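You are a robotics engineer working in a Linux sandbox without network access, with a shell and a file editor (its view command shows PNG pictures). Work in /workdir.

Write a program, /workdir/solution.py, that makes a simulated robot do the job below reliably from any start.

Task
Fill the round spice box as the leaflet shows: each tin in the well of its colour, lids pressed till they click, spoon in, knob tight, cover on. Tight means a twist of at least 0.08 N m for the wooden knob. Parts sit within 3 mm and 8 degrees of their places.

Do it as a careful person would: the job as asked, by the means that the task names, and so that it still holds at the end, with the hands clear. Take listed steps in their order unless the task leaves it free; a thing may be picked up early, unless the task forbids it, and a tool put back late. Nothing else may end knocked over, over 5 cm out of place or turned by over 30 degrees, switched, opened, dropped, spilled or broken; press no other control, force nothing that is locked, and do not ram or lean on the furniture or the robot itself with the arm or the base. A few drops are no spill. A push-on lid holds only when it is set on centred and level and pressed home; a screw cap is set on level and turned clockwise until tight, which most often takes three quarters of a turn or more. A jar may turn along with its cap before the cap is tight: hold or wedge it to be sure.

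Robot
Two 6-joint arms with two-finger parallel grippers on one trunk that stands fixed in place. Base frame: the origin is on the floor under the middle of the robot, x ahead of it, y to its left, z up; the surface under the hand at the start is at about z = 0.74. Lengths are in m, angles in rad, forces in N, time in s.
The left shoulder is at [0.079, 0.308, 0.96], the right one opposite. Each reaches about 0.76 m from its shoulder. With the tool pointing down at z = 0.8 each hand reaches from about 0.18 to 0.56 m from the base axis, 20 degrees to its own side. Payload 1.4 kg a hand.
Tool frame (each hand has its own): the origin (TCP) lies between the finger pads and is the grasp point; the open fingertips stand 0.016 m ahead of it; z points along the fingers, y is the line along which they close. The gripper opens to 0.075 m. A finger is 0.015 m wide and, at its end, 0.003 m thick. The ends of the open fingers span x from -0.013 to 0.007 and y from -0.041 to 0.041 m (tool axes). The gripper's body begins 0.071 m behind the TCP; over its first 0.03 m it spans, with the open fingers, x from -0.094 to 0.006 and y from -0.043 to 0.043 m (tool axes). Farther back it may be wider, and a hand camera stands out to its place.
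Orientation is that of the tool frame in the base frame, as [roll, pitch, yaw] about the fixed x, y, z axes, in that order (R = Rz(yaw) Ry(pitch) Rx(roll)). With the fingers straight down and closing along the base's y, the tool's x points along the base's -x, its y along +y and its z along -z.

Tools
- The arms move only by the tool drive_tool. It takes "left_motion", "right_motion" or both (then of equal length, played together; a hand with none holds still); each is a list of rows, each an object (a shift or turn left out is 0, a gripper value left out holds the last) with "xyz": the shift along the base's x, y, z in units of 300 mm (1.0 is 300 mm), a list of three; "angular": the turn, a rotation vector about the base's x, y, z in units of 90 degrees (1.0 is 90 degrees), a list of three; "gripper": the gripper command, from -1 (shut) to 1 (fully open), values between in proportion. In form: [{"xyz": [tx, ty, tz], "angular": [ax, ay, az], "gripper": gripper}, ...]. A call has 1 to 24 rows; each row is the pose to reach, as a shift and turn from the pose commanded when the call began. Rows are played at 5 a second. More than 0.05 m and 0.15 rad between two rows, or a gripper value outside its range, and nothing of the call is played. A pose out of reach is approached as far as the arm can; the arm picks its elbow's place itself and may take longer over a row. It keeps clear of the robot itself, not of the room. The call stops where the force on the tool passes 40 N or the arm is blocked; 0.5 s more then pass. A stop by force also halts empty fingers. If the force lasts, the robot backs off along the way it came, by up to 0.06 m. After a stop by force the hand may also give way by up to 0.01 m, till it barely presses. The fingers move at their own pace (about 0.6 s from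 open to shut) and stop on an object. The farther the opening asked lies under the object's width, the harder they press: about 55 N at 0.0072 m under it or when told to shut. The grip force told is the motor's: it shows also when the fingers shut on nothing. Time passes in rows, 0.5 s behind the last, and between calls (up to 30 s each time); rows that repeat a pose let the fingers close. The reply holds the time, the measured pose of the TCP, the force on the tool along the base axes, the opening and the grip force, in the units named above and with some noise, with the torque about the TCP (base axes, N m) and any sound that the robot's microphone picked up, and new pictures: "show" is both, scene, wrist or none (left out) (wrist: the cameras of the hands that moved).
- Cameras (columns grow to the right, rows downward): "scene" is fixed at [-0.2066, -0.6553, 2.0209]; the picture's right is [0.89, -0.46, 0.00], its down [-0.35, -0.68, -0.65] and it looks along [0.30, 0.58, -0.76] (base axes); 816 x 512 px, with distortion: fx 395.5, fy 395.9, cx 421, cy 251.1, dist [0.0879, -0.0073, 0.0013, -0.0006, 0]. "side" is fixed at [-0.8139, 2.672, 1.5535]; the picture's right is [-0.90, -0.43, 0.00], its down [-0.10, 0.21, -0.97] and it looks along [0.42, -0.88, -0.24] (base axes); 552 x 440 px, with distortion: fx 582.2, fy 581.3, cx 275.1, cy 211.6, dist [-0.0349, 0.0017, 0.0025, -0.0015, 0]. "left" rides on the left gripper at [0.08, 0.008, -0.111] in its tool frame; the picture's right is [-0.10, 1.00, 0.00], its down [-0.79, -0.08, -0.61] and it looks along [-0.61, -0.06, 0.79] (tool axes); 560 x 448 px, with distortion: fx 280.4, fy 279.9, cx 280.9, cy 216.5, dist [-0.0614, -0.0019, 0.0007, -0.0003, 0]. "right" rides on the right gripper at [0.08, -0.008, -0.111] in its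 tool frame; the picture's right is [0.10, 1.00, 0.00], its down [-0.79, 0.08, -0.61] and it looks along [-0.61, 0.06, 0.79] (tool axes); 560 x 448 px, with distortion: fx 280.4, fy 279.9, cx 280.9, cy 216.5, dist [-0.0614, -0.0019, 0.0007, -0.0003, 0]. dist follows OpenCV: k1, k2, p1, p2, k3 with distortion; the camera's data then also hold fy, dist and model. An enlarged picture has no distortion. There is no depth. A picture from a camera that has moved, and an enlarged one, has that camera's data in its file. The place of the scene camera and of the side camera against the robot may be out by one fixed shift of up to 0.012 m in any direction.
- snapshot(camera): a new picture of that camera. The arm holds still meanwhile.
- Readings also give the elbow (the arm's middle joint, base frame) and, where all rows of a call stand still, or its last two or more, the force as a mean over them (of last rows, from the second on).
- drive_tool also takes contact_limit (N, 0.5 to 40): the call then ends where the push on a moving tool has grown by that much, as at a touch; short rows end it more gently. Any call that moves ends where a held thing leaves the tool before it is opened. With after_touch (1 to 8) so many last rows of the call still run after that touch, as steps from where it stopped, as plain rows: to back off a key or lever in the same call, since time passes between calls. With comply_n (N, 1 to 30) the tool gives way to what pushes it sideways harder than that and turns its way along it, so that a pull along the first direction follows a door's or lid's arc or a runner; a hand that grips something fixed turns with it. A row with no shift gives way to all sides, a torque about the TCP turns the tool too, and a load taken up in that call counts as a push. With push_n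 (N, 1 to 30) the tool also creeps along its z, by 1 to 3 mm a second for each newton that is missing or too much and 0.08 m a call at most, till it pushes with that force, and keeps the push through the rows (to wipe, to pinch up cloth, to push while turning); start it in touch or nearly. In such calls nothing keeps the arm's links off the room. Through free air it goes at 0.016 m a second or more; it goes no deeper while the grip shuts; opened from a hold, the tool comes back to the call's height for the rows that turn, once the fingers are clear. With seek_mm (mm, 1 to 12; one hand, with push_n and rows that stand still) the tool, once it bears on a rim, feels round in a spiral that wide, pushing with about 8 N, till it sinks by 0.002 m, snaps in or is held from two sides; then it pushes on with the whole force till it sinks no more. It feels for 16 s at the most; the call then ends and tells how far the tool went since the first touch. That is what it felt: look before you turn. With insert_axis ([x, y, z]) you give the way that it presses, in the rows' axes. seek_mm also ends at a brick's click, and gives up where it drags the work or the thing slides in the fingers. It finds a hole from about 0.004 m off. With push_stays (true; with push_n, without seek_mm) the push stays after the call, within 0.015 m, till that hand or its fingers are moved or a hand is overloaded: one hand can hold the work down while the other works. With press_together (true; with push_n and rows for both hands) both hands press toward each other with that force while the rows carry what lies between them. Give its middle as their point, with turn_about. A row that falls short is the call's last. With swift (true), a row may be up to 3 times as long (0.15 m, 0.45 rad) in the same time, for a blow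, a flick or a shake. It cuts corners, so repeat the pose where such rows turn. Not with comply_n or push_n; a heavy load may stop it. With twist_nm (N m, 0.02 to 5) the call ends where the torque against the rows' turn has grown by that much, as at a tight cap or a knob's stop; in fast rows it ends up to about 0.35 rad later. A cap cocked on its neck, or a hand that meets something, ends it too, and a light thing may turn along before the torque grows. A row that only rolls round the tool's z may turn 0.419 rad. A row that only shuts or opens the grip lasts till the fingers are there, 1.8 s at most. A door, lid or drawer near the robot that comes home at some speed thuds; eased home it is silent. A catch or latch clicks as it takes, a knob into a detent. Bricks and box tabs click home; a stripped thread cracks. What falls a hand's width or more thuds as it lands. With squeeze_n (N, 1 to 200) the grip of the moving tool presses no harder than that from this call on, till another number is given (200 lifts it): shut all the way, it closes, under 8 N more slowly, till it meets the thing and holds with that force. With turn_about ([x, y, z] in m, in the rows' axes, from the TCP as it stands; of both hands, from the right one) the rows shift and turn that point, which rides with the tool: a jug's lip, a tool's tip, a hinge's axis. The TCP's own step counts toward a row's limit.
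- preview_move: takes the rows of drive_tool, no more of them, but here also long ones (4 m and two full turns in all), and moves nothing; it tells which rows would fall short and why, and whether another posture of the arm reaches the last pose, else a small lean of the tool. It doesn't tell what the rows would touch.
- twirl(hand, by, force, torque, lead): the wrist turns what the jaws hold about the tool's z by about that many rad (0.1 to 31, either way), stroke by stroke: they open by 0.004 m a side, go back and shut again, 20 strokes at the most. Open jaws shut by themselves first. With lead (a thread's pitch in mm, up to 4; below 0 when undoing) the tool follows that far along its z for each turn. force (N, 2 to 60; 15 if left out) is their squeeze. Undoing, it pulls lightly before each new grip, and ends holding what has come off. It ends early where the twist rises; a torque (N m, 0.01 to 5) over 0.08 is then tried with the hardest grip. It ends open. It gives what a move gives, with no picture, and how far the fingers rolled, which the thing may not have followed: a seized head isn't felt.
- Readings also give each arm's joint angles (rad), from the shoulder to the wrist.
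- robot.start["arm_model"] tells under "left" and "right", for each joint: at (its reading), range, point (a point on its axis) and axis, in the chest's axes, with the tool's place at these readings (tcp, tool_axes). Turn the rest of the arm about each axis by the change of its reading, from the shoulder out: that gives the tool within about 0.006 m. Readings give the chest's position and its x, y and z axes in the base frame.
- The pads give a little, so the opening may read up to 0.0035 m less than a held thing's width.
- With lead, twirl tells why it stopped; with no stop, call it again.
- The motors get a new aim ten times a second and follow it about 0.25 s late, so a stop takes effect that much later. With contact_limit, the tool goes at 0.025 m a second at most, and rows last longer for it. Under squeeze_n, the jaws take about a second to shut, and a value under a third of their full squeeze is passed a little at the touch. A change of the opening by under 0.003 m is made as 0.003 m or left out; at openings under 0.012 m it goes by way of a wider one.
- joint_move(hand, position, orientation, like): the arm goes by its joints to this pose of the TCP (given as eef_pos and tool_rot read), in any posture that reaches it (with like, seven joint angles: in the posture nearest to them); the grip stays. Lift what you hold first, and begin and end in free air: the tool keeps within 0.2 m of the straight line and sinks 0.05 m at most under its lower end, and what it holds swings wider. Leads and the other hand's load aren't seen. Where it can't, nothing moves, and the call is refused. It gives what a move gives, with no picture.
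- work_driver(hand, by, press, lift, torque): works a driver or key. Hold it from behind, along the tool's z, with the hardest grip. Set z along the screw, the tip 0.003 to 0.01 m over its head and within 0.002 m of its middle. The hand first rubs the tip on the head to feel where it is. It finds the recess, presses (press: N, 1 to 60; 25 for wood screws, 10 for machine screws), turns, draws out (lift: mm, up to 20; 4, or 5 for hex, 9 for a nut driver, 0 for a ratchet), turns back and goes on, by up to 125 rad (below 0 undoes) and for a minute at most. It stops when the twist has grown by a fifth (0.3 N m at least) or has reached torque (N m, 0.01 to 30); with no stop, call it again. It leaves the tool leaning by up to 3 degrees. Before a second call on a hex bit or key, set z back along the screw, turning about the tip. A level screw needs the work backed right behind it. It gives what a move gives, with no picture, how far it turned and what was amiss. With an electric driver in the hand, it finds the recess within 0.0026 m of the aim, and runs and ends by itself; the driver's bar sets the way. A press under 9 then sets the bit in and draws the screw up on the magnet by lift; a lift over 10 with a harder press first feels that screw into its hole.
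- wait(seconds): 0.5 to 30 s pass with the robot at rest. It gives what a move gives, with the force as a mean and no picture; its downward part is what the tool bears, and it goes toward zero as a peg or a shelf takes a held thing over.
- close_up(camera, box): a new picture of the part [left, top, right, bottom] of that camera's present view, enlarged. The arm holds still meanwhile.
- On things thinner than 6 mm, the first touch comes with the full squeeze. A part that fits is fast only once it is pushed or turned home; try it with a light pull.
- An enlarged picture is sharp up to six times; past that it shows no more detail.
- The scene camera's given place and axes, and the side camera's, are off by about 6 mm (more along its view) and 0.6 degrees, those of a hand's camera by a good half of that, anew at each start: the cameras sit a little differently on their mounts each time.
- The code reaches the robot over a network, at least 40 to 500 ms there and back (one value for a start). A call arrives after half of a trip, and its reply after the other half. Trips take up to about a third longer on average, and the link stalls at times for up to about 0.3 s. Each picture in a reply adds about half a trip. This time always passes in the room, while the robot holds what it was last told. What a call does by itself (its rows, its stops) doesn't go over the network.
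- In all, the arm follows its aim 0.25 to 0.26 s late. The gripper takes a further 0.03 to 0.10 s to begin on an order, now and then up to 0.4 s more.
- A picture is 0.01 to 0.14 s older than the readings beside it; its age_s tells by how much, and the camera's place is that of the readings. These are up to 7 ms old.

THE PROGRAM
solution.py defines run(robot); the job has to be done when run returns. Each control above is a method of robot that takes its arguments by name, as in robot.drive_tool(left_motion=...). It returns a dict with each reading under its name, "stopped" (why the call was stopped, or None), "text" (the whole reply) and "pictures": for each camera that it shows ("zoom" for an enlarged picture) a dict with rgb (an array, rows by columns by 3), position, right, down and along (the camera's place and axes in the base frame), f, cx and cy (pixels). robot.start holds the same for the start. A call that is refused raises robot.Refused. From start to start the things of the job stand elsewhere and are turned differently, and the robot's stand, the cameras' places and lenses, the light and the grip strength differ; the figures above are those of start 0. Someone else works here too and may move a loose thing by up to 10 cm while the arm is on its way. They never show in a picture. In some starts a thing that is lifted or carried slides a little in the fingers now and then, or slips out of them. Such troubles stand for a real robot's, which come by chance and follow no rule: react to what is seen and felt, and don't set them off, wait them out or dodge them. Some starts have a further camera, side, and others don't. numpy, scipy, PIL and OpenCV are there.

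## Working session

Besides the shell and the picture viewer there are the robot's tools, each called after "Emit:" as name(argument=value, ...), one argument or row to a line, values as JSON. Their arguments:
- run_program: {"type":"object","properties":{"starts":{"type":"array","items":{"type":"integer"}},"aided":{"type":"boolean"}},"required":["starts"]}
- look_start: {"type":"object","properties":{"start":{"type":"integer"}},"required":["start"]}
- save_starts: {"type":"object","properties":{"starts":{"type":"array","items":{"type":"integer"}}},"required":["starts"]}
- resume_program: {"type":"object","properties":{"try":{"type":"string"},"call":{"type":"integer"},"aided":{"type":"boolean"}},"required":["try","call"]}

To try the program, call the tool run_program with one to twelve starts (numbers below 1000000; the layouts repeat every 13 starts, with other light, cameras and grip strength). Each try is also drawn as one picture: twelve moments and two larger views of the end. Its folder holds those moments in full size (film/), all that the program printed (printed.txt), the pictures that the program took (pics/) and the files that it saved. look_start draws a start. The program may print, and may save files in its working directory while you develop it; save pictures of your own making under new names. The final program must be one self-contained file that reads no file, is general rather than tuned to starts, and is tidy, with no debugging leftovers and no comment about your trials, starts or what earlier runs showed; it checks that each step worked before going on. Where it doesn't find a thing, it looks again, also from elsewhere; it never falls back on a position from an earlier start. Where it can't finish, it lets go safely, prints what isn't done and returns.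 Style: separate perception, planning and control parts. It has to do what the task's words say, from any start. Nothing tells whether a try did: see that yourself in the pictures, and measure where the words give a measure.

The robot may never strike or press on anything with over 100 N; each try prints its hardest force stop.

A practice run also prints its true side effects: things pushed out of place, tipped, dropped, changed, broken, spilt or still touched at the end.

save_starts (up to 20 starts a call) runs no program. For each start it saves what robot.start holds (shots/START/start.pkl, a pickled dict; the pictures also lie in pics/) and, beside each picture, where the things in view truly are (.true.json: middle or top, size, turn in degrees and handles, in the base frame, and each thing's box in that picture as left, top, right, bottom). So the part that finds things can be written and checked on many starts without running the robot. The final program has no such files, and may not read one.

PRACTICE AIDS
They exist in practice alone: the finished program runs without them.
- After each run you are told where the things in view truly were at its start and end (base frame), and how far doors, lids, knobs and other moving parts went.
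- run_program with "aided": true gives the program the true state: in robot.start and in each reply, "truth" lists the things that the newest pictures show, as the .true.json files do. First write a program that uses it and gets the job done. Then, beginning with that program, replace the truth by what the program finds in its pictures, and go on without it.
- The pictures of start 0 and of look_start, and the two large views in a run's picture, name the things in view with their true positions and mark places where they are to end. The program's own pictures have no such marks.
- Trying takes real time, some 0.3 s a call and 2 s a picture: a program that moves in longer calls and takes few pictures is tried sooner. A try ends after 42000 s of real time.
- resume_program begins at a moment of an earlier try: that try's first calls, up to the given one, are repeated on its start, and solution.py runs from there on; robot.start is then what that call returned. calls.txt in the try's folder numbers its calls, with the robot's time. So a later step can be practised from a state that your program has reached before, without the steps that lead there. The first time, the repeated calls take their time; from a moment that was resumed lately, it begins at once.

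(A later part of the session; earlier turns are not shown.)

```bash
cd /workdir && cat src/30_plan.py
```

```text
# ======================================================================================
# Planning
# ======================================================================================

class Trouble(Exception):
    """A step did not work."""


class Scene:
    """What is known of the counter."""

    def __init__(self):
        self.floor = COUNTER
        self.things = []
        self.views = []     # wide pictures of the counter
        self.vacated = []   # places where parts stood level
        self.last_loss = None

    def without(self, *left_out):
        """The things whose place is known, but for these."""
        return [thing for thing in self.things
                if thing not in left_out and not (thing.seat or thing).lost]

    def apart_from(self, part):
        return self.without() if part is None else self.without(part, *self.fitted(part))

    def of(self, shape):
        return [thing for thing in self.without() if thing.shape is shape]

    def loose(self, shape):
        return [thing for thing in self.of(shape) if thing.seat is None]

    def count(self, shape):
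        """How many of a kind have been seen, lost ones too."""
        return sum(thing.shape is shape for thing in self.things)

    def fitted(self, base):
        return [thing for thing in self.things if thing.seat is base]

    @property
    def box(self):
        return self.things[0]

    def obstacles(self, left_out=None):
        tubes = [thing.tubes(thing.shape.bulk) for thing in self.apart_from(left_out)]
        return Obstacles(np.vstack([np.zeros((0, 6)), *tubes]), self.floor)

    def explains(self, guess):
        """Whether a known thing is where a part is thought to be seen."""
        return any(apart(guess.middle, thing.middle)
                   < max(thing.shape.radius + guess.shape.radius - 0.02, 0.02)
                   for thing in self.without(*self.of(LEAFLET)))

    def enter(self, found):
        """Adds a part that was seen, or takes it for a known one that was moved there."""
        if any(apart(found.pose.p, thing.pose.p) < 0.03 for thing in self.of(found.shape)):
            return
        kind = [thing for thing in self.things if thing.shape is found.shape]
        movable = [thing for thing in kind if thing.seat is None]
        if found.shape is LID or len(kind) < PARTS[found.shape]:
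            self.things.append(found)
            if found.shape is TIN:
                for tin, name in zip(kind + [found], name_colours([t.colour for t in kind + [found]])):
                    tin.name = name
        elif found.shape is TIN and movable:
            gaps = colour_gaps([found.colour], [tin.colour for tin in movable])[0]
            self.move(movable[gaps.argmin()], found.pose)
        elif movable:
            self.move(movable[0], found.pose)

    def lose(self, thing):
        thing.lost, self.last_loss = True, thing.pose.p

    def take_up(self, thing):
        if thing.pose.lean < 2 * DEG and thing.seat is None and thing.pose.p[2] < COUNTER + 15 * MM:
            self.vacated.append(thing.pose.p)
        thing.seat = None

    def move(self, thing, pose):
        """Gives a thing a new pose; what is fitted to it goes along."""
        for part in self.fitted(thing):
            part.pose = pose @ thing.pose.inverse() @ part.pose
        thing.pose, thing.lost = pose, False

    def free_spots(self, thing):
        """Flat places where a part can be put down for a new grip, each with how rough it looks."""
        centre = self.box.pose.p[:2]
        places = grid(centre - (0.18, 0.55), centre + (0.2, 0.55), 0.02, COUNTER + 3 * MM)
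        rough = np.r_[roughness(self.views, places), np.full(len(self.vacated), 0.04)]
        places = np.vstack([places, *self.vacated])
        tubes = self.obstacles(thing).tubes
        gaps = (apart(places.T[:, :, None], tubes.T) - tubes[:, 3]).min(1)
        keep = (gaps > max(thing.shape.radius, 0.025) + 0.017) & (rough < 0.16)
        return places[keep], rough[keep]


class Obstacles:
    """Upright tubes on the counter, the counter and the robot's own stand."""

    def __init__(self, tubes, floor):
        self.tubes, self.floor = tubes, floor

    def gaps(self, points):
        x, y, z = points.T
        stand = np.maximum.reduce([x - STAND_FRONT, np.abs(y) - STAND_SIDE, z - STAND_TOP])
        posts = apart((x, np.abs(y)), ARM_BASE["left"]) - POST
        gaps = np.minimum.reduce([z - self.floor, stand, posts])
        low = np.flatnonzero(z < self.tubes[:, 5].max(initial=0) + 0.03)
        if len(low):
            middle = points[low].mean(0)
            span = apart(points[low].T, middle).max() + 0.03
            near = self.tubes[apart(self.tubes.T, middle) < span + self.tubes[:, 3]]
            radius = np.hypot(x[low, None] - near[:, 0], y[low, None] - near[:, 1])
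            beside = np.maximum(radius - near[:, 3], near[:, 2] - radius)
            gaps[low] = np.minimum(gaps[low], np.maximum(beside, z[low, None] - near[:, 5])
                                   .min(1, initial=1.0))
        return gaps

    def room(self, tool, width, load=None):
        """The least gap to the gripper and its load.  Far from the fingertips, gaps count less."""
        skin = gripper_skin(round(width, 3))
        room = np.min(self.gaps(tool.place(skin)) - 0.09 * np.maximum(0, -10 * MM - skin[:, 2]))
        return room if load is None else min(room, self.gaps(tool.place(load)).min())


def joint_room(hand, pose):
    """How far (rad) the arm is from its limits at that pose; below zero if it can't get there."""
    q = inverse(hand, pose)
    room = np.minimum(q - JOINT_LOW, JOINT_HIGH - q) - JOINT_RESERVE
    wrist = pose.p - pose.R @ TCP_FROM_WRIST
    return min(room.min(), 10 * (apart(wrist, ARM_BASE[hand]) - 0.09))


def tool_axes(azimuth, tilt):
    """Fingers down, then tilted toward the azimuth, with the camera on the side they come from."""
    return turn(azimuth * UP) @ turn((0, -tilt, 0)) @ DOWN


def sweep(hand, start, goal, tuck=0.0):
    """Poses on an arc round the arm's base, on which the hand turns the way that its joints allow.
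    Midway, the arc is drawn in by the tuck."""
    ends = []
    for pose in (start, goal):
        offset = pose.p - ARM_BASE[hand]
        course = inverse(hand, pose)[0]
        azimuth = course + wrap(heading(pose.R[:, 1]) - np.pi / 2 - course)
        ends.append((np.array([heading(offset), np.hypot(*offset[:2]), offset[2], azimuth]),
                     Pose(R=turn(-azimuth * UP) @ pose.R)))
    (a, lean_a), (b, lean_b) = ends
    count = 2 + int(np.abs((b - a) * (25, 50, 50, 6)).sum() + 60 * tuck)
    poses = []
    for share in np.linspace(0, 1, count):
        course, radius, z, azimuth = a + share * (b - a)
        radius -= tuck * np.sin(np.pi * share)
        poses.append(Pose(ARM_BASE[hand] + radius * level(course) + z * UP,
                          turn(azimuth * UP) @ lean_a.toward(lean_b, share).R))
    return poses


def line(start, goal):
    count = 2 + int(np.linalg.norm(goal.p - start.p) / 0.01)
    return [start.toward(goal, share) for share in np.linspace(0, 1, count)]


def spin(hand, start, pivot, angle, obstacles):
    """Poses that turn the tool about the upright through a point, by the angle or as far as it can."""
    poses = [start]
    for turned in np.linspace(0, angle, 2 + int(abs(angle) / (5 * DEG)))[1:]:
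        pose = Pose(pivot, turn(turned * UP)) @ Pose(-pivot) @ start
        if (joint_room(hand, pose) < min(0, joint_room(hand, poses[-1]))
                or obstacles.room(pose, 50 * MM) < 8 * MM):
            break
        poses.append(pose)
    return poses


def steadied(path):
    """A path of joint angles with the same end, but without the slightest turns back."""
    path = np.array(path)
    for k in range(len(path) - 2, -1, -1):
        path[k] = np.clip(path[k + 1], path[k] - 0.25 * DEG, path[k] + 0.25 * DEG)
    return path


def route(hand, start, goal, obstacles, width, load=None):
    """The lowest clear way between two poses, in legs: up, across and down."""
    best_merit, best = -9 * MM, None
    for rise, tuck in sorted(product(np.arange(0, 0.22, 0.01), (0, 0.05, 0.11, 0.18)), key=sum):
        height = min(start.p[2], goal.p[2]) + rise
        first, last = (pose.raised(max(0, height - pose.p[2])) for pose in (start, goal))
        across, merit = sweep(hand, first, last, tuck), 0.0
        for k in np.argsort(np.arange(len(across)) * 0.618 % 1):
            reach = joint_room(hand, across[k]) + 3 * DEG if k else np.inf
            merit = min(merit, 0.1 * reach, obstacles.room(across[k], width, load) - 14 * MM)
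            if merit <= best_merit:
                break
        else:
            best_merit, best = merit, (line(start, first), across, line(last, goal))
        if best_merit == 0:
            break
    if best is None:
        raise Trouble(f"no clear way for the {hand} arm")
    return [leg for leg in best if leg is best[1] or abs(leg[0].p[2] - leg[-1].p[2]) > 0]


def stance(hand, course, radius):
    """A tool pose high above the counter; the course counts outward on the arm's own side."""
    course *= np.sign(ARM_BASE[hand][1])
    return Pose(ARM_BASE[hand] + radius * level(course) + 0.02 * UP,
                tool_axes(course, 8 * DEG if radius > 0.3 else 0))


def viewpoints(hand, target, distances, obstacles, turns=(0, -35, 35, -70, 70), asides=(0,)):
    """Tool poses in reach from which the camera sees the target beyond the fingertips."""
    course = heading(target - ARM_BASE[hand])
    for distance, twist, tilt, aside in product(distances, turns, (10, 0, 20, 30, -12, 40), asides):
        R = tool_axes(course + twist * DEG, tilt * DEG)
        sight = np.array([-0.27, aside, 1.0])
        pose = Pose(target - R @ (LENS + distance * sight / np.linalg.norm(sight)), R)
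        if joint_room(hand, pose) > 2 * DEG and obstacles.room(pose, OPEN) > 25 * MM:
            yield pose


def spread_out(hand, poses, count):
    """Some of the poses whose joint angles differ much, in an order that keeps the way short."""
    joints = np.array([inverse(hand, pose) for pose in poses]) * (1.5, 1, 1, 1, 1.5, 0.6)
    gaps = np.linalg.norm(joints[:, None] - joints, axis=2)
    chosen = [0]
    while len(chosen) < min(count, len(poses)):
        chosen.append(int(gaps[chosen].min(0).argmax()))
    order = [chosen.pop(0)]
    while chosen:
        order.append(chosen.pop(int(gaps[order[-1], chosen].argmin())))
    return [poses[k] for k in order]


TILTS = np.array([15, 8, 22, 0, 28, -10, 34, -20, -30, 40, -40, 46, 51, 55]) * DEG
REACHING, RELEASING = 16 * MM, 7 * MM   # how much wider than a part the fingers open


@dataclass
class Hold:
    """How a kind of part is gripped and fitted."""
    height: float       # of the pinch over the part's foot
    width: float        # across the pinch
    squeeze: float
    weight: float
    depth: float        # how far the part goes into its seat
    hover: float        # how high over its seat it is brought first
    lean: float = 2 * DEG   # how level it has to go in
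    yaws: tuple = tuple(np.arange(0, 360, 10) * DEG)    # turns about its axis to grip it at
    tilts: tuple = tuple(TILTS[np.abs(TILTS) < 35 * DEG])       # tilts to fit it at


HOLDS = {TIN: Hold(34 * MM, 50 * MM, 35, 0.6, 24 * MM, 48 * MM),
         LID: Hold(17.5 * MM, 15 * MM, 200, 0.2, 5 * MM, 29 * MM),
         SPOON: Hold(53 * MM, 16 * MM, 25, 0.0, 24 * MM, 48 * MM, yaws=(90 * DEG, 270 * DEG)),
         KNOB: Hold(21 * MM, 30 * MM, 30, 0.1, 11 * MM, 35 * MM,
                    tilts=tuple(np.array([15, 22, 28, 34]) * DEG)),
         COVER: Hold(72 * MM, 30 * MM, 200, 2.0, 8 * MM, 58 * MM, lean=1.2 * DEG)}


def pinched(shape, tilt):
    """The pose in the tool frame of a part that is held with that tilt."""
    R = tool_axes(0, tilt).T
    return Pose(PINCH - R @ (HOLDS[shape].height * UP), R)


def best_tool(hand, hold, pose, in_hand, obstacles, play, near=None):
    """The best tool pose that holds a part at that pose, up to a yaw, and its merit."""
    best_merit, best = -np.inf, None
    for yaw in hold.yaws:
        tool = pose @ Pose(R=turn(yaw * UP)) @ in_hand.inverse()
        reach = min(joint_room(hand, tool),
                    joint_room(hand, tool.raised(max(hold.hover, 0.04))) + 3 * DEG)
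        if reach < 0:
            continue
        joints = inverse(hand, tool) / DEG
        merit = 0.4 * min(reach / DEG, 12) + 0.07 * min(joints[2] - 58, 0) - 0.03 * sum(abs(joints[4:]))
        if near is not None:
            merit -= 0.1 * np.linalg.norm(turn_of(tool.R @ near.R.T)) / DEG
        if merit + 9 > best_merit:
            room = obstacles.room(tool.raised(6 * MM), hold.width + play) / MM
            merit += min(room, 9) - 2 * max(0, 4 - room)
            if room > 1 and merit > best_merit:
                best_merit, best = merit, tool
    return best_merit, best


def plan_grip(scene, thing, seat):
    """The hand and tilt to take a part with, and the spot to regrip it at if no grip suits both
    where it is and its seat."""
    hold, obstacles = HOLDS[thing.shape], scene.obstacles(thing)
    obstacles.floor = min(obstacles.floor, thing.pose.p[2])

    def merits(pose, grips, play):
        rated = {(hand, tilt): best_tool(hand, hold, pose, pinched(thing.shape, tilt), obstacles, play)[0]
                 for hand, tilt in grips}
        return {grip: merit for grip, merit in rated.items() if merit > -np.inf}

    def best_of(first, second):
        return max(((first[grip] + second[grip] - 0.008 * (grip[1] / DEG - 13) ** 2, grip)
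                    for grip in first if grip in second), default=(-np.inf, None))

    taking = merits(thing.pose, product(ARM_BASE, TILTS), REACHING)
    taking = {grip: merit - 8 * thing.bad_grips.count(grip) for grip, merit in taking.items()}
    fitting = merits(seat, product(ARM_BASE, hold.tilts), RELEASING)
    if not taking or not fitting:
        raise Trouble(f"the {thing} or its seat is out of reach")
    if grip := best_of(taking, fitting)[1]:
        return *grip, None
    places, rough = scene.free_spots(thing)
    costs = 60 * rough + 8 * (apart(places.T, thing.pose.p) + apart(places.T, seat.p))
    options = []
    for k in np.argsort(costs):
        spot = Pose(places[k], turn(thing.pose.yaw * UP))
        merit, grip = best_of(taking, merits(spot, taking, REACHING))
        onward = best_of(merits(spot, fitting, REACHING), fitting)[0] if grip else -np.inf
        if onward > -np.inf:
            options.append((merit + onward - costs[k], (*grip, spot)))
        if len(options) == 6:
            break
    if not options:
        raise Trouble(f"no spot to regrip the {thing} at")
    return max(options, key=lambda option: option[0])[1]


def plan_drag(scene, hand, lid):
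    """Tool poses that draw a lid toward the arm, with the shut fingertips hooked behind its stud.  The
    hand is rolled on its side, in which way it reaches farthest."""
    course, obstacles = heading(lid.pose.p - ARM_BASE[hand]), scene.obstacles(lid)
    tips = lid.pose.p + 13 * MM * level(course) + 20 * MM * UP
    for tilt, roll in product((48, 52, 56, 60), (90, -90)):
        R = tool_axes(course, tilt * DEG) @ turn(roll * DEG * UP)
        first = Pose(tips - 16 * MM * R[:, 2], R)
        poses = line(first, first.moved(-0.07 * level(course)))
        load = first.local(lid.pose.place(LID.skin))
        if (min(joint_room(hand, first), joint_room(hand, first.raised(0.03))) > 6 * DEG
                and all(obstacles.room(pose.raised(10 * MM), 0, load) > 5 * MM for pose in poses)):
            return poses
    raise Trouble("a lid is out of reach")


def resting_place(scene, hand, thing, in_hand):
    """The nearest flat spot where that hand can put down what it holds."""
    places, rough = scene.free_spots(thing)
    obstacles = scene.obstacles(thing)
    for k in np.argsort(60 * rough + 16 * apart(places.T, thing.pose.p)):
        spot = Pose(places[k], turn(thing.pose.yaw * UP))
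        if best_tool(hand, HOLDS[thing.shape], spot, in_hand, obstacles, REACHING)[0] > 3:
            return spot
    raise Trouble(f"no spot to put the {thing} down")


def best_steps(effect, error, doubts):
    """The joint steps that best remove an error, given how unsure each joint's steps are.

    effect and error are in units of the tolerance."""
    best_cost, best = error @ error, np.zeros(6)
    for used in product(*[(False, True) if np.isfinite(doubt) else (False,) for doubt in doubts]):
        used = np.array(used)
        if used.any():
            part, step = effect[:, used], np.zeros(6)
            step[used] = np.linalg.solve(part.T @ part + np.eye(used.sum()) / (4 * DEG) ** 2,
                                         part.T @ error)
            cost = (np.sum((error - effect @ step) ** 2) + np.sum((part * doubts[used]) ** 2)
                    + np.sum((0.2 * effect * step) ** 2))
            if cost < best_cost:
                best_cost, best = cost, step
    return best
```

```bash
cd /workdir && cat src/40_arm.py src/45_crew.py
```

```text
# ======================================================================================
# Control
# ======================================================================================

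STIFFNESS = np.array([80.0, 80.0, 80.0, 10.0, 10.0, 10.0])      # N m per rad
FRICTION = np.array([0.33, 1.22, 0.88, 0.82, 0.7, 0.68]) * DEG  # how far a joint trails its aim
DROOP = np.array([0.0, 0.1, 0.27, 0.0, 0.0, 0.0]) * DEG
JOG_START = np.array([0.66, 2.1, 1.32, 1.0, 1.05, 1.0]) * DEG   # the least jerk that moves a joint
JOG_GAIN = np.array([0.3, 0.64, 0.55, 0.45, 0.47, 0.5])         # its step for a further jerk
JOG_DOUBT = np.array([0.1, 0.1, 0.22, 0.1, 0.12, 0.12]) * DEG
STILL = np.array([0.03, 0.03, 0.03, 0.06, 0.08, 0.2]) * DEG     # steps too small to be made


class Stopped(Trouble):
    """The robot ended a move by itself."""


def read_pose(readings, hand):
    return Pose(readings[f"{hand}_eef_pos"],
                Rotation.from_euler("xyz", readings[f"{hand}_tool_rot"]).as_matrix())


def camera_pose(picture):
    axes = np.array([picture["right"], picture["down"], picture["along"]]).T
    return Pose(picture["position"], Rotation.from_matrix(axes).as_matrix())


class Arm:
    """One arm with its camera.  Poses are true ones: readings with the joints' offsets.

    The joints are soft and stick, so each is aimed past its goal by what its friction takes."""

    def __init__(self, robot, hand):
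        self.robot, self.hand = robot, hand
        self.readings = robot.start
        self.optics = robot.start["pictures"][hand]
        self.mount = read_pose(robot.start, hand).inverse() @ camera_pose(self.optics)
        self.finger_mount = self.mount
        self.load, self.in_hand = None, Pose()
        self.motors = inverse(hand, read_pose(robot.start, hand))
        self.offsets, self.ways = np.zeros((2, 6))
        self.learned = np.zeros((2, 6))
        self.jerks = np.array([JOG_START, JOG_START])
        self.aim = None
        self.heard = ""

    @property
    def joints(self):
        return self.motors + self.offsets

    @property
    def pose(self):
        return forward(self.hand, self.joints)

    @property
    def weight(self):
        return 0.0 if self.load is None else HOLDS[self.load.shape].weight

    @property
    def width(self):
        return self.readings[f"{self.hand}_gripper_width"]

    @property
    def twist(self):
        """The torque that is felt against a clockwise turn, with the joints' friction."""
        return self.readings[f"{self.hand}_moment"][2]

    @property
    def is_empty(self):
        return self.width < 2.5 * MM

    # ---- pictures

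    def view_of(self, picture):
        return View(picture, self.pose @ self.mount, self.pose, self.width)

    def find_fingers(self):
        """Corrects the camera's place on the gripper by where it sees the open fingers."""
        fit = fit_fingers(View(self.optics, self.mount), self.width)
        if fit.match > 0.6:
            self.mount = self.finger_mount = fit.pose.inverse() @ self.mount

    def look(self):
        return self.view_of(self.robot.snapshot(camera=self.hand)["pictures"][self.hand])

    def look_at(self, points, margin=8 * MM):
        """An enlarged picture of the part of the view that holds these points."""
        whole = self.view_of(self.optics)
        pixels = np.clip(whole.pixels(points), 0, whole.size)
        border = margin * whole.scale(np.mean(points, 0))
        share = np.max((np.ptp(pixels, axis=0) + 2 * border) / whole.size)
        if share > 0.9:
            return self.look()
        size = max(share, 1 / 6) * whole.size
        corner = np.clip((pixels.min(0) + pixels.max(0) - size) / 2, 0, whole.size - size)
        reply = self.robot.close_up(camera=self.hand, box=[int(v) for v in (*corner, *(corner + size))])
        return self.view_of(reply["pictures"]["zoom"])

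    # ---- calls

    def absorb(self, reply):
        self.readings, self.motors = reply, inverse(self.hand, read_pose(reply, self.hand))
        self.heard += str(reply.get("heard", ""))

    def take_over(self):
        """Makes the present pose the commanded one, when the command is no longer known."""
        self.aim, self.ways = self.motors.copy(), np.zeros(6)
        pose = forward(self.hand, self.aim)
        self.absorb(self.robot.joint_move(
            hand=self.hand, position=pose.p.tolist(),
            orientation=Rotation.from_matrix(pose.R).as_euler("xyz").tolist(),
            like=list(self.readings[f"{self.hand}_joint angles"])))

    def send(self, aims, **options):
        """Plays joint aims, one a row."""
        for first in range(0, len(aims), 24):
            origin = forward(self.hand, self.aim)
            poses = [forward(self.hand, aim) for aim in aims[first:first + 24]]
            rows = [{"xyz": ((pose.p - origin.p) / 0.3).tolist(),
                     "angular": (turn_of(pose.R @ origin.R.T) / (np.pi / 2)).tolist()}
                    for pose in poses]
            reply = self.robot.drive_tool(**{f"{self.hand}_motion": rows}, **options)
            self.aim = aims[first:first + 24][-1].copy()
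            self.absorb(reply)
            if reply["stopped"] or "out of reach" in reply["text"]:
                note("stopped", self.hand, reply["stopped"], reply["text"])  #D
                self.aim = None
                raise Stopped(f"the {self.hand} arm: {reply['stopped'] or 'out of reach'}")

    def paced(self, aims, speed):
        """Rows that go through joint aims, gently from and to rest, at no more than the speed."""
        poses = [forward(self.hand, aim) for aim in aims]
        rows = np.cumsum([0] + [max(np.linalg.norm(b.p - a.p) / min(speed / 5, 0.045),
                                    np.linalg.norm(turn_of(b.R @ a.R.T)) / min(speed, 0.135), 1e-6)
                                for a, b in zip(poses, poses[1:])])
        pace = np.ones(math.ceil(rows[-1]) + (2 if rows[-1] > 1.5 else 0))
        pace[[0, -1]] = 0.4
        marks = np.cumsum(pace) / pace.sum() * rows[-1]
        return list(np.array([np.interp(marks, rows, joint) for joint in np.transpose(aims)]).T)

    def grip(self, width, squeeze=200):
        if self.aim is None:
            self.take_over()
        rows = [{"gripper": float(np.clip(2 * width / OPEN - 1, -1, 1))}] * 2
        self.absorb(self.robot.drive_tool(**{f"{self.hand}_motion": rows}, squeeze_n=squeeze))

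    def open(self, width):
        if abs(width - self.width) > 3 * MM:
            self.grip(width)

    # ---- moves

    def give(self, motors, force, point=None):
        """How far a force at a point of the tool bends the joints."""
        point = forward(self.hand, motors).p if point is None else point
        return force @ jacobian(self.hand, motors, point)[:3] / STIFFNESS

    def lead(self, motors, ways):
        """How far the aims have to lie from the joints to move them those ways."""
        reach = apart(forward(self.hand, motors).p, ARM_BASE[self.hand])
        friction = FRICTION + np.eye(6)[1] * 2.5 * DEG * (reach - 0.4)
        return (ways * friction - DROOP + self.give(motors, self.weight * UP)
                + np.where(ways > 0, self.learned[1], self.learned[0]))

    def follow(self, legs, speed, free=True, force=0.0, **options):
        """Moves along legs of poses, bearing down with a force.  In free air, it learns the friction
        from where it ends."""
        if self.aim is None:
            self.take_over()
        motors, ways, aim, run, rows = self.motors, self.ways, self.aim, np.zeros(6), []
        for leg in legs:
            aims = [aim]
            for joints in steadied([inverse(self.hand, pose) for pose in leg[1:]]):
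                step = joints - self.offsets - motors
                step *= np.abs(step) > STILL
                run = np.where(step * ways < 0, 0, run) + np.abs(step)
                motors, ways = motors + step, np.where(step, np.sign(step), ways)
                aim = np.where(step, motors + self.lead(motors, ways), aim)
                aims.append(aim + self.give(motors, -force * UP))
            rows += self.paced(aims, speed) + aims[-1:]
        self.send(rows, **options)
        self.ways = ways
        note("follow", self.hand, (self.joints - inverse(self.hand, legs[-1][-1])) / DEG, ways, run / DEG, (self.pose.p - legs[-1][-1].p) / MM)  #D
        if free:
            self.learn(run > 0.6 * DEG)

    def learn(self, slid):
        surprise = self.aim - self.motors - self.lead(self.motors, self.ways)
        for joint in np.flatnonzero(slid & (np.abs(surprise) < 1.2 * DEG)):
            self.learned[int(self.ways[joint] > 0), joint] += 0.25 * surprise[joint]

    def move(self, goal, speed=0.06, free=True):
        self.follow([line(self.pose, goal)], speed, free)

    def correct(self, goal, point, tolerance, dipping=False):
        """One small correction toward a goal, for a point of the tool.  Tells whether none was needed.

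        tolerance: in place, in lean and in yaw.  If dipping, a dip is to do the rest of the way."""
        pose, weights = self.pose, 1 / np.array(tolerance)[[0, 0, 0, 1, 1, 2]]
        error = np.r_[goal.place(point) - pose.place(point), turn_of(goal.R @ pose.R.T)]
        effect = jacobian(self.hand, self.joints, pose.place(point))
        if dipping:
            swing = effect[:, 1] / effect[2, 1]
            error, effect = error - swing * error[2], effect - np.outer(swing, effect[2])
        note("correct", self.hand, error / np.repeat([MM, DEG], 3))  #D
        free = np.minimum(self.motors - JOINT_LOW, JOINT_HIGH - self.motors) > JOINT_RESERVE / 2
        step = best_steps(weights[:, None] * effect, weights * error, np.where(free, JOG_DOUBT, np.inf))
        if np.linalg.norm(weights * error) < 1 or not step.any():
            return True
        self.jog(step * min(1, 1.5 * DEG / np.abs(step[:5]).max(initial=1e-6)))
        return False

    def settle(self, goal, point, tolerance, rounds=4):
        for _ in range(rounds):
            if self.correct(goal, point, tolerance):
                break

    def jog(self, step):
        """Small steps of the joints.  A steady pull would make them jump, so each gets a jerk."""
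        ways = np.sign(step)
        side = (ways > 0).astype(int), np.arange(6)
        before, rest = self.motors, self.aim - self.ways * FRICTION
        jerk = ways * self.jerks[side] + step / JOG_GAIN
        self.send([rest, rest + jerk, rest + step, rest + step], swift=True)
        short = ways * (before + step - self.motors)
        note("jog", self.hand, step / DEG, (self.motors - before) / DEG, jerk / DEG)  #D
        self.jerks[side] += np.clip(0.4 * short / JOG_GAIN, -0.4 * DEG, 0.3 * DEG)
        self.ways = np.zeros(6)

    def resting_aim(self):
        return self.motors - DROOP + self.give(self.motors, self.weight * UP)

    def bear(self, force=0.0, point=PINCH):
        """Takes the strain out of the joints, and bears down on a point of the tool with a force."""
        if self.aim is None:
            self.take_over()
        aim = self.resting_aim() + self.give(self.motors, -force * UP, self.pose.place(point))
        self.send(self.paced([self.aim, aim], 0.08) + [aim] * (2 if force else 1))
        self.ways = np.zeros(6)

    def dip(self, drop):
        """Lowers the tool by the shoulder alone, which is a surer way than by several joints."""
        step = drop / -jacobian(self.hand, self.joints, self.pose.p)[2, 1]
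        self.follow([[self.pose, forward(self.hand, self.joints + step * np.eye(6)[1])]], 0.03, False)

LOOKOUTS = [(-40, 0.22), (-45, 0.38), (-15, 0.4), (12, 0.4), (35, 0.38), (45, 0.22), (0, 0.19)]


class Crew:
    """Both arms, of which one works at a time, and what they have seen."""

    def __init__(self, robot):
        self.arms = {hand: Arm(robot, hand) for hand in ARM_BASE}
        self.scene = Scene()
        self.parked = set()

    def travel(self, arm, goal, speed=0.25):
        """Takes an arm to a pose by a clear way, once the other is out of the way."""
        for other in self.arms.values():
            if other is not arm:
                self.park(other)
        self.parked.discard(arm)
        self.go(arm, goal, speed)

    def go(self, arm, goal, speed):
        load = None if arm.load is None else arm.in_hand.place(arm.load.shape.skin)
        arm.follow(route(arm.hand, arm.pose, goal, self.scene.obstacles(arm.load), arm.width, load),
                   speed)

    def back_off(self, arm):
        """Lifts a hand clear of what it is at, drawing it in if the arm is too short to go straight up."""
        inward = level(heading(ARM_BASE[arm.hand] - arm.pose.p))
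        ways = [arm.pose.moved(35 * MM * UP + drawn * inward) for drawn in (0, 0.01, 0.02)]
        if arm.pose.p[2] < COUNTER + 0.15:
            arm.move(next((pose for pose in ways if joint_room(arm.hand, pose) > -5 * DEG), ways[-1]))

    def holder(self, thing):
        return next((arm for arm in self.arms.values() if arm.load is thing), None)

    def park(self, arm):
        if arm not in self.parked:
            self.go(arm, stance(arm.hand, 45 * DEG, 0.22), 0.25)
            self.parked.add(arm)

    def lookouts(self, hand):
        return [stance(hand, course * DEG, radius) for course, radius in LOOKOUTS]

    def calibrate(self):
        """Finds the box, and from it the true joint angles of both arms."""
        sightings, views = [], []

        def learn(arm, view, fit):
            sightings.append((arm.hand, arm.motors,
                              arm.finger_mount @ view.pose.inverse() @ fit.pose))
            views.append((view, fit.pose))
            errors, pose = solve_offsets(sightings, fit.pose)
            for hand, (offsets, camera_turn) in errors.items():
                self.arms[hand].offsets = offsets
                self.arms[hand].mount = camera_turn @ self.arms[hand].finger_mount
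            self.scene.things = [Thing(BOX, pose), Thing(LEAFLET, Pose(pose.p + (0.14, 0, 0)))]
            note("calibrate", view, fit, sightings[-1], errors, pose)  #D

        self.scene.floor = COUNTER + 0.08
        for arm in self.arms.values():
            arm.find_fingers()
        for arm in self.arms.values():
            for pose in self.lookouts(arm.hand):
                self.travel(arm, pose)
                view = arm.look()
                if fit := spot_box(view):
                    learn(arm, view, fit)
                    break
            else:
                raise Trouble("the box is not to be seen")
            poses = list(viewpoints(arm.hand, self.scene.box.pose.p, (0.27, 0.33, 0.4),
                                    self.scene.obstacles(), asides=(0, -0.3, 0.3)))
            for pose in spread_out(arm.hand, poses, 6):
                self.travel(arm, pose)
                box = self.scene.box
                view = arm.look_at(box.pose.place(BOX.skin), 15 * MM)
                fit = fit_shape(view, BOX, box.pose, leeway(9 * MM, 1.5 * DEG))
                if fit.match > 0.5 and fit.count > 150:
                    learn(arm, view, fit_shape(view, BOX, fit.pose, leeway(2 * MM, 0.5 * DEG)))
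        self.scene.floor = COUNTER
        return name_colours(well_colours(views))

    def discover(self, arm, view, shapes=tuple(PARTS), area=SEARCHED):
        """Looks closer at whatever in the view seems to be a part that isn't known yet."""
        scene, tried = self.scene, []
        for shape in shapes:
            large, toppled = shape is COVER, shape is KNOB and not scene.of(KNOB)
            for score, pose in scan(view, shape, rests(shape, toppled), 2 if large else 1, area):
                guess = Thing(shape, pose)
                if (score < (0.33 if large else 0.38 if toppled else 0.42) or scene.explains(guess)
                        or any(apart(guess.middle, point) < 0.012 for point in tried)
                        or not view.shows(pose.place([shape.height * UP]), scene.without())[0]):
                    continue
                tried.append(guess.middle)
                close = arm.look_at(pose.place(shape.skin), 15 * MM)
                found = identify(close, guess, scene.without())
                note("discover", close, shape, score, pose, found)  #D
                if found is not None:
                    scene.enter(found)

    def search(self, done):
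        """Looks the counter over from one lookout after another, until done() holds."""
        near = self.scene.last_loss
        lookouts = [(arm, pose) for arm in self.arms.values() if arm.load is None
                    for pose in self.lookouts(arm.hand)]
        if near is None:
            lookouts.sort(key=lambda item: item[0] in self.parked)
        else:
            lookouts.sort(key=lambda item: apart(item[1].place((-0.06, 0, 0)), near))
        for shift in (np.zeros(3), np.array([0.02, 0.03, -0.05])):
            for arm, pose in lookouts:
                if done():
                    return True
                if joint_room(arm.hand, pose.moved(shift)) > 0:
                    arm.open(OPEN)
                    self.travel(arm, pose.moved(shift))
                    view = arm.look()
                    note("look", view, arm.hand)  #D
                    if len(self.scene.views) < 2 * len(LOOKOUTS):
                        self.scene.views.append(arm.view_of(view.picture))
                    self.discover(arm, view)
        return done()

    def survey(self):
        scene = self.scene
        self.search(lambda: len(scene.views) >= 10 and
                    all(len(scene.of(shape)) >= count for shape, count in PARTS.items()))
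        scene.of(LEAFLET)[0].pose = spot_leaflet(scene.views, scene.box.pose)
        note("scene", scene.things)  #D

    def inspect(self, arm, thing):
        """Measures a thing from close by, first by what it stands in, and sees what is round it."""
        scene, place, base = self.scene, thing.pose.p, thing.seat or thing
        view = arm.look_at(base.pose.place(base.shape.skin), 45 * MM)
        fit = fit_loose(view, base.shape, base.pose, scene.without(base))
        note("inspect", view, base, fit)  #D
        if fit.match < SURE:
            scene.lose(base)
            self.discover(arm, arm.look(), area=place[:2] + [[-0.16], [0.16]])
            raise Trouble(f"the {base} is not where it was")
        scene.move(base, fit.pose)
        if thing is not base:
            fit = fit_shape(view, thing.shape, thing.pose,
                            leeway(0.6 * MM, np.array([1.5, 1.5, 8]) * DEG), scene.without(thing))
            note("inspect", view, thing, fit)  #D
            thing.pose = fit.pose
        for other in scene.without(thing):
            if other.shape in (TIN, LID) and other.seat is None and apart(other.pose.p, place) < 0.07:
                beside = fit_loose(view, other.shape, other.pose, scene.without(other))
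                if beside.match > SURE and beside.count > 60:
                    other.pose = beside.pose
        self.discover(arm, view, (TIN, KNOB, LID), place[:2] + [[-0.08], [0.08]])

    def measure(self, view, base, shift):
        """Measures the box or the cover, with what is fitted to it."""
        scene = self.scene
        for spread in leeway(shift, shift / 0.25), leeway(0.7 * MM, 0.3 * DEG):
            fit = fit_assembly(view, base, scene.fitted(base), base.pose, spread, scene.apart_from(base))
            note("base", view, base, fit, scene.apart_from(base), scene.fitted(base))  #D
            if fit.match < 0.42 or not lies_flat(fit.pose):
                scene.lose(base)
                raise Trouble(f"the {base} is not where it was")
            scene.move(base, fit.pose)

    def relocate(self, base):
        """Finds the box or the cover again, from well above where it was."""
        scene = self.scene
        for arm in sorted(self.arms.values(), key=lambda arm: arm in self.parked):
            poses = list(viewpoints(arm.hand, base.pose.p, (0.36, 0.42), scene.obstacles(arm.load),
                                    asides=(0,) if arm.load is None else (-0.3, 0.3)))
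            for pose in spread_out(arm.hand, poses, 3) if poses else ():
                self.back_off(arm)
                self.travel(arm, pose)
                if arm.load is not None:
                    scene.move(arm.load, arm.pose @ arm.in_hand)
                view = arm.look()
                fit = spot_moved(view, base, scene.fitted(base), scene.without())
                note("base", view, base, fit, scene.without(), scene.fitted(base))  #D
                if fit.match > 0.5:
                    return scene.move(base, fit.pose)
        raise Trouble(f"the {base} is not to be seen")
```

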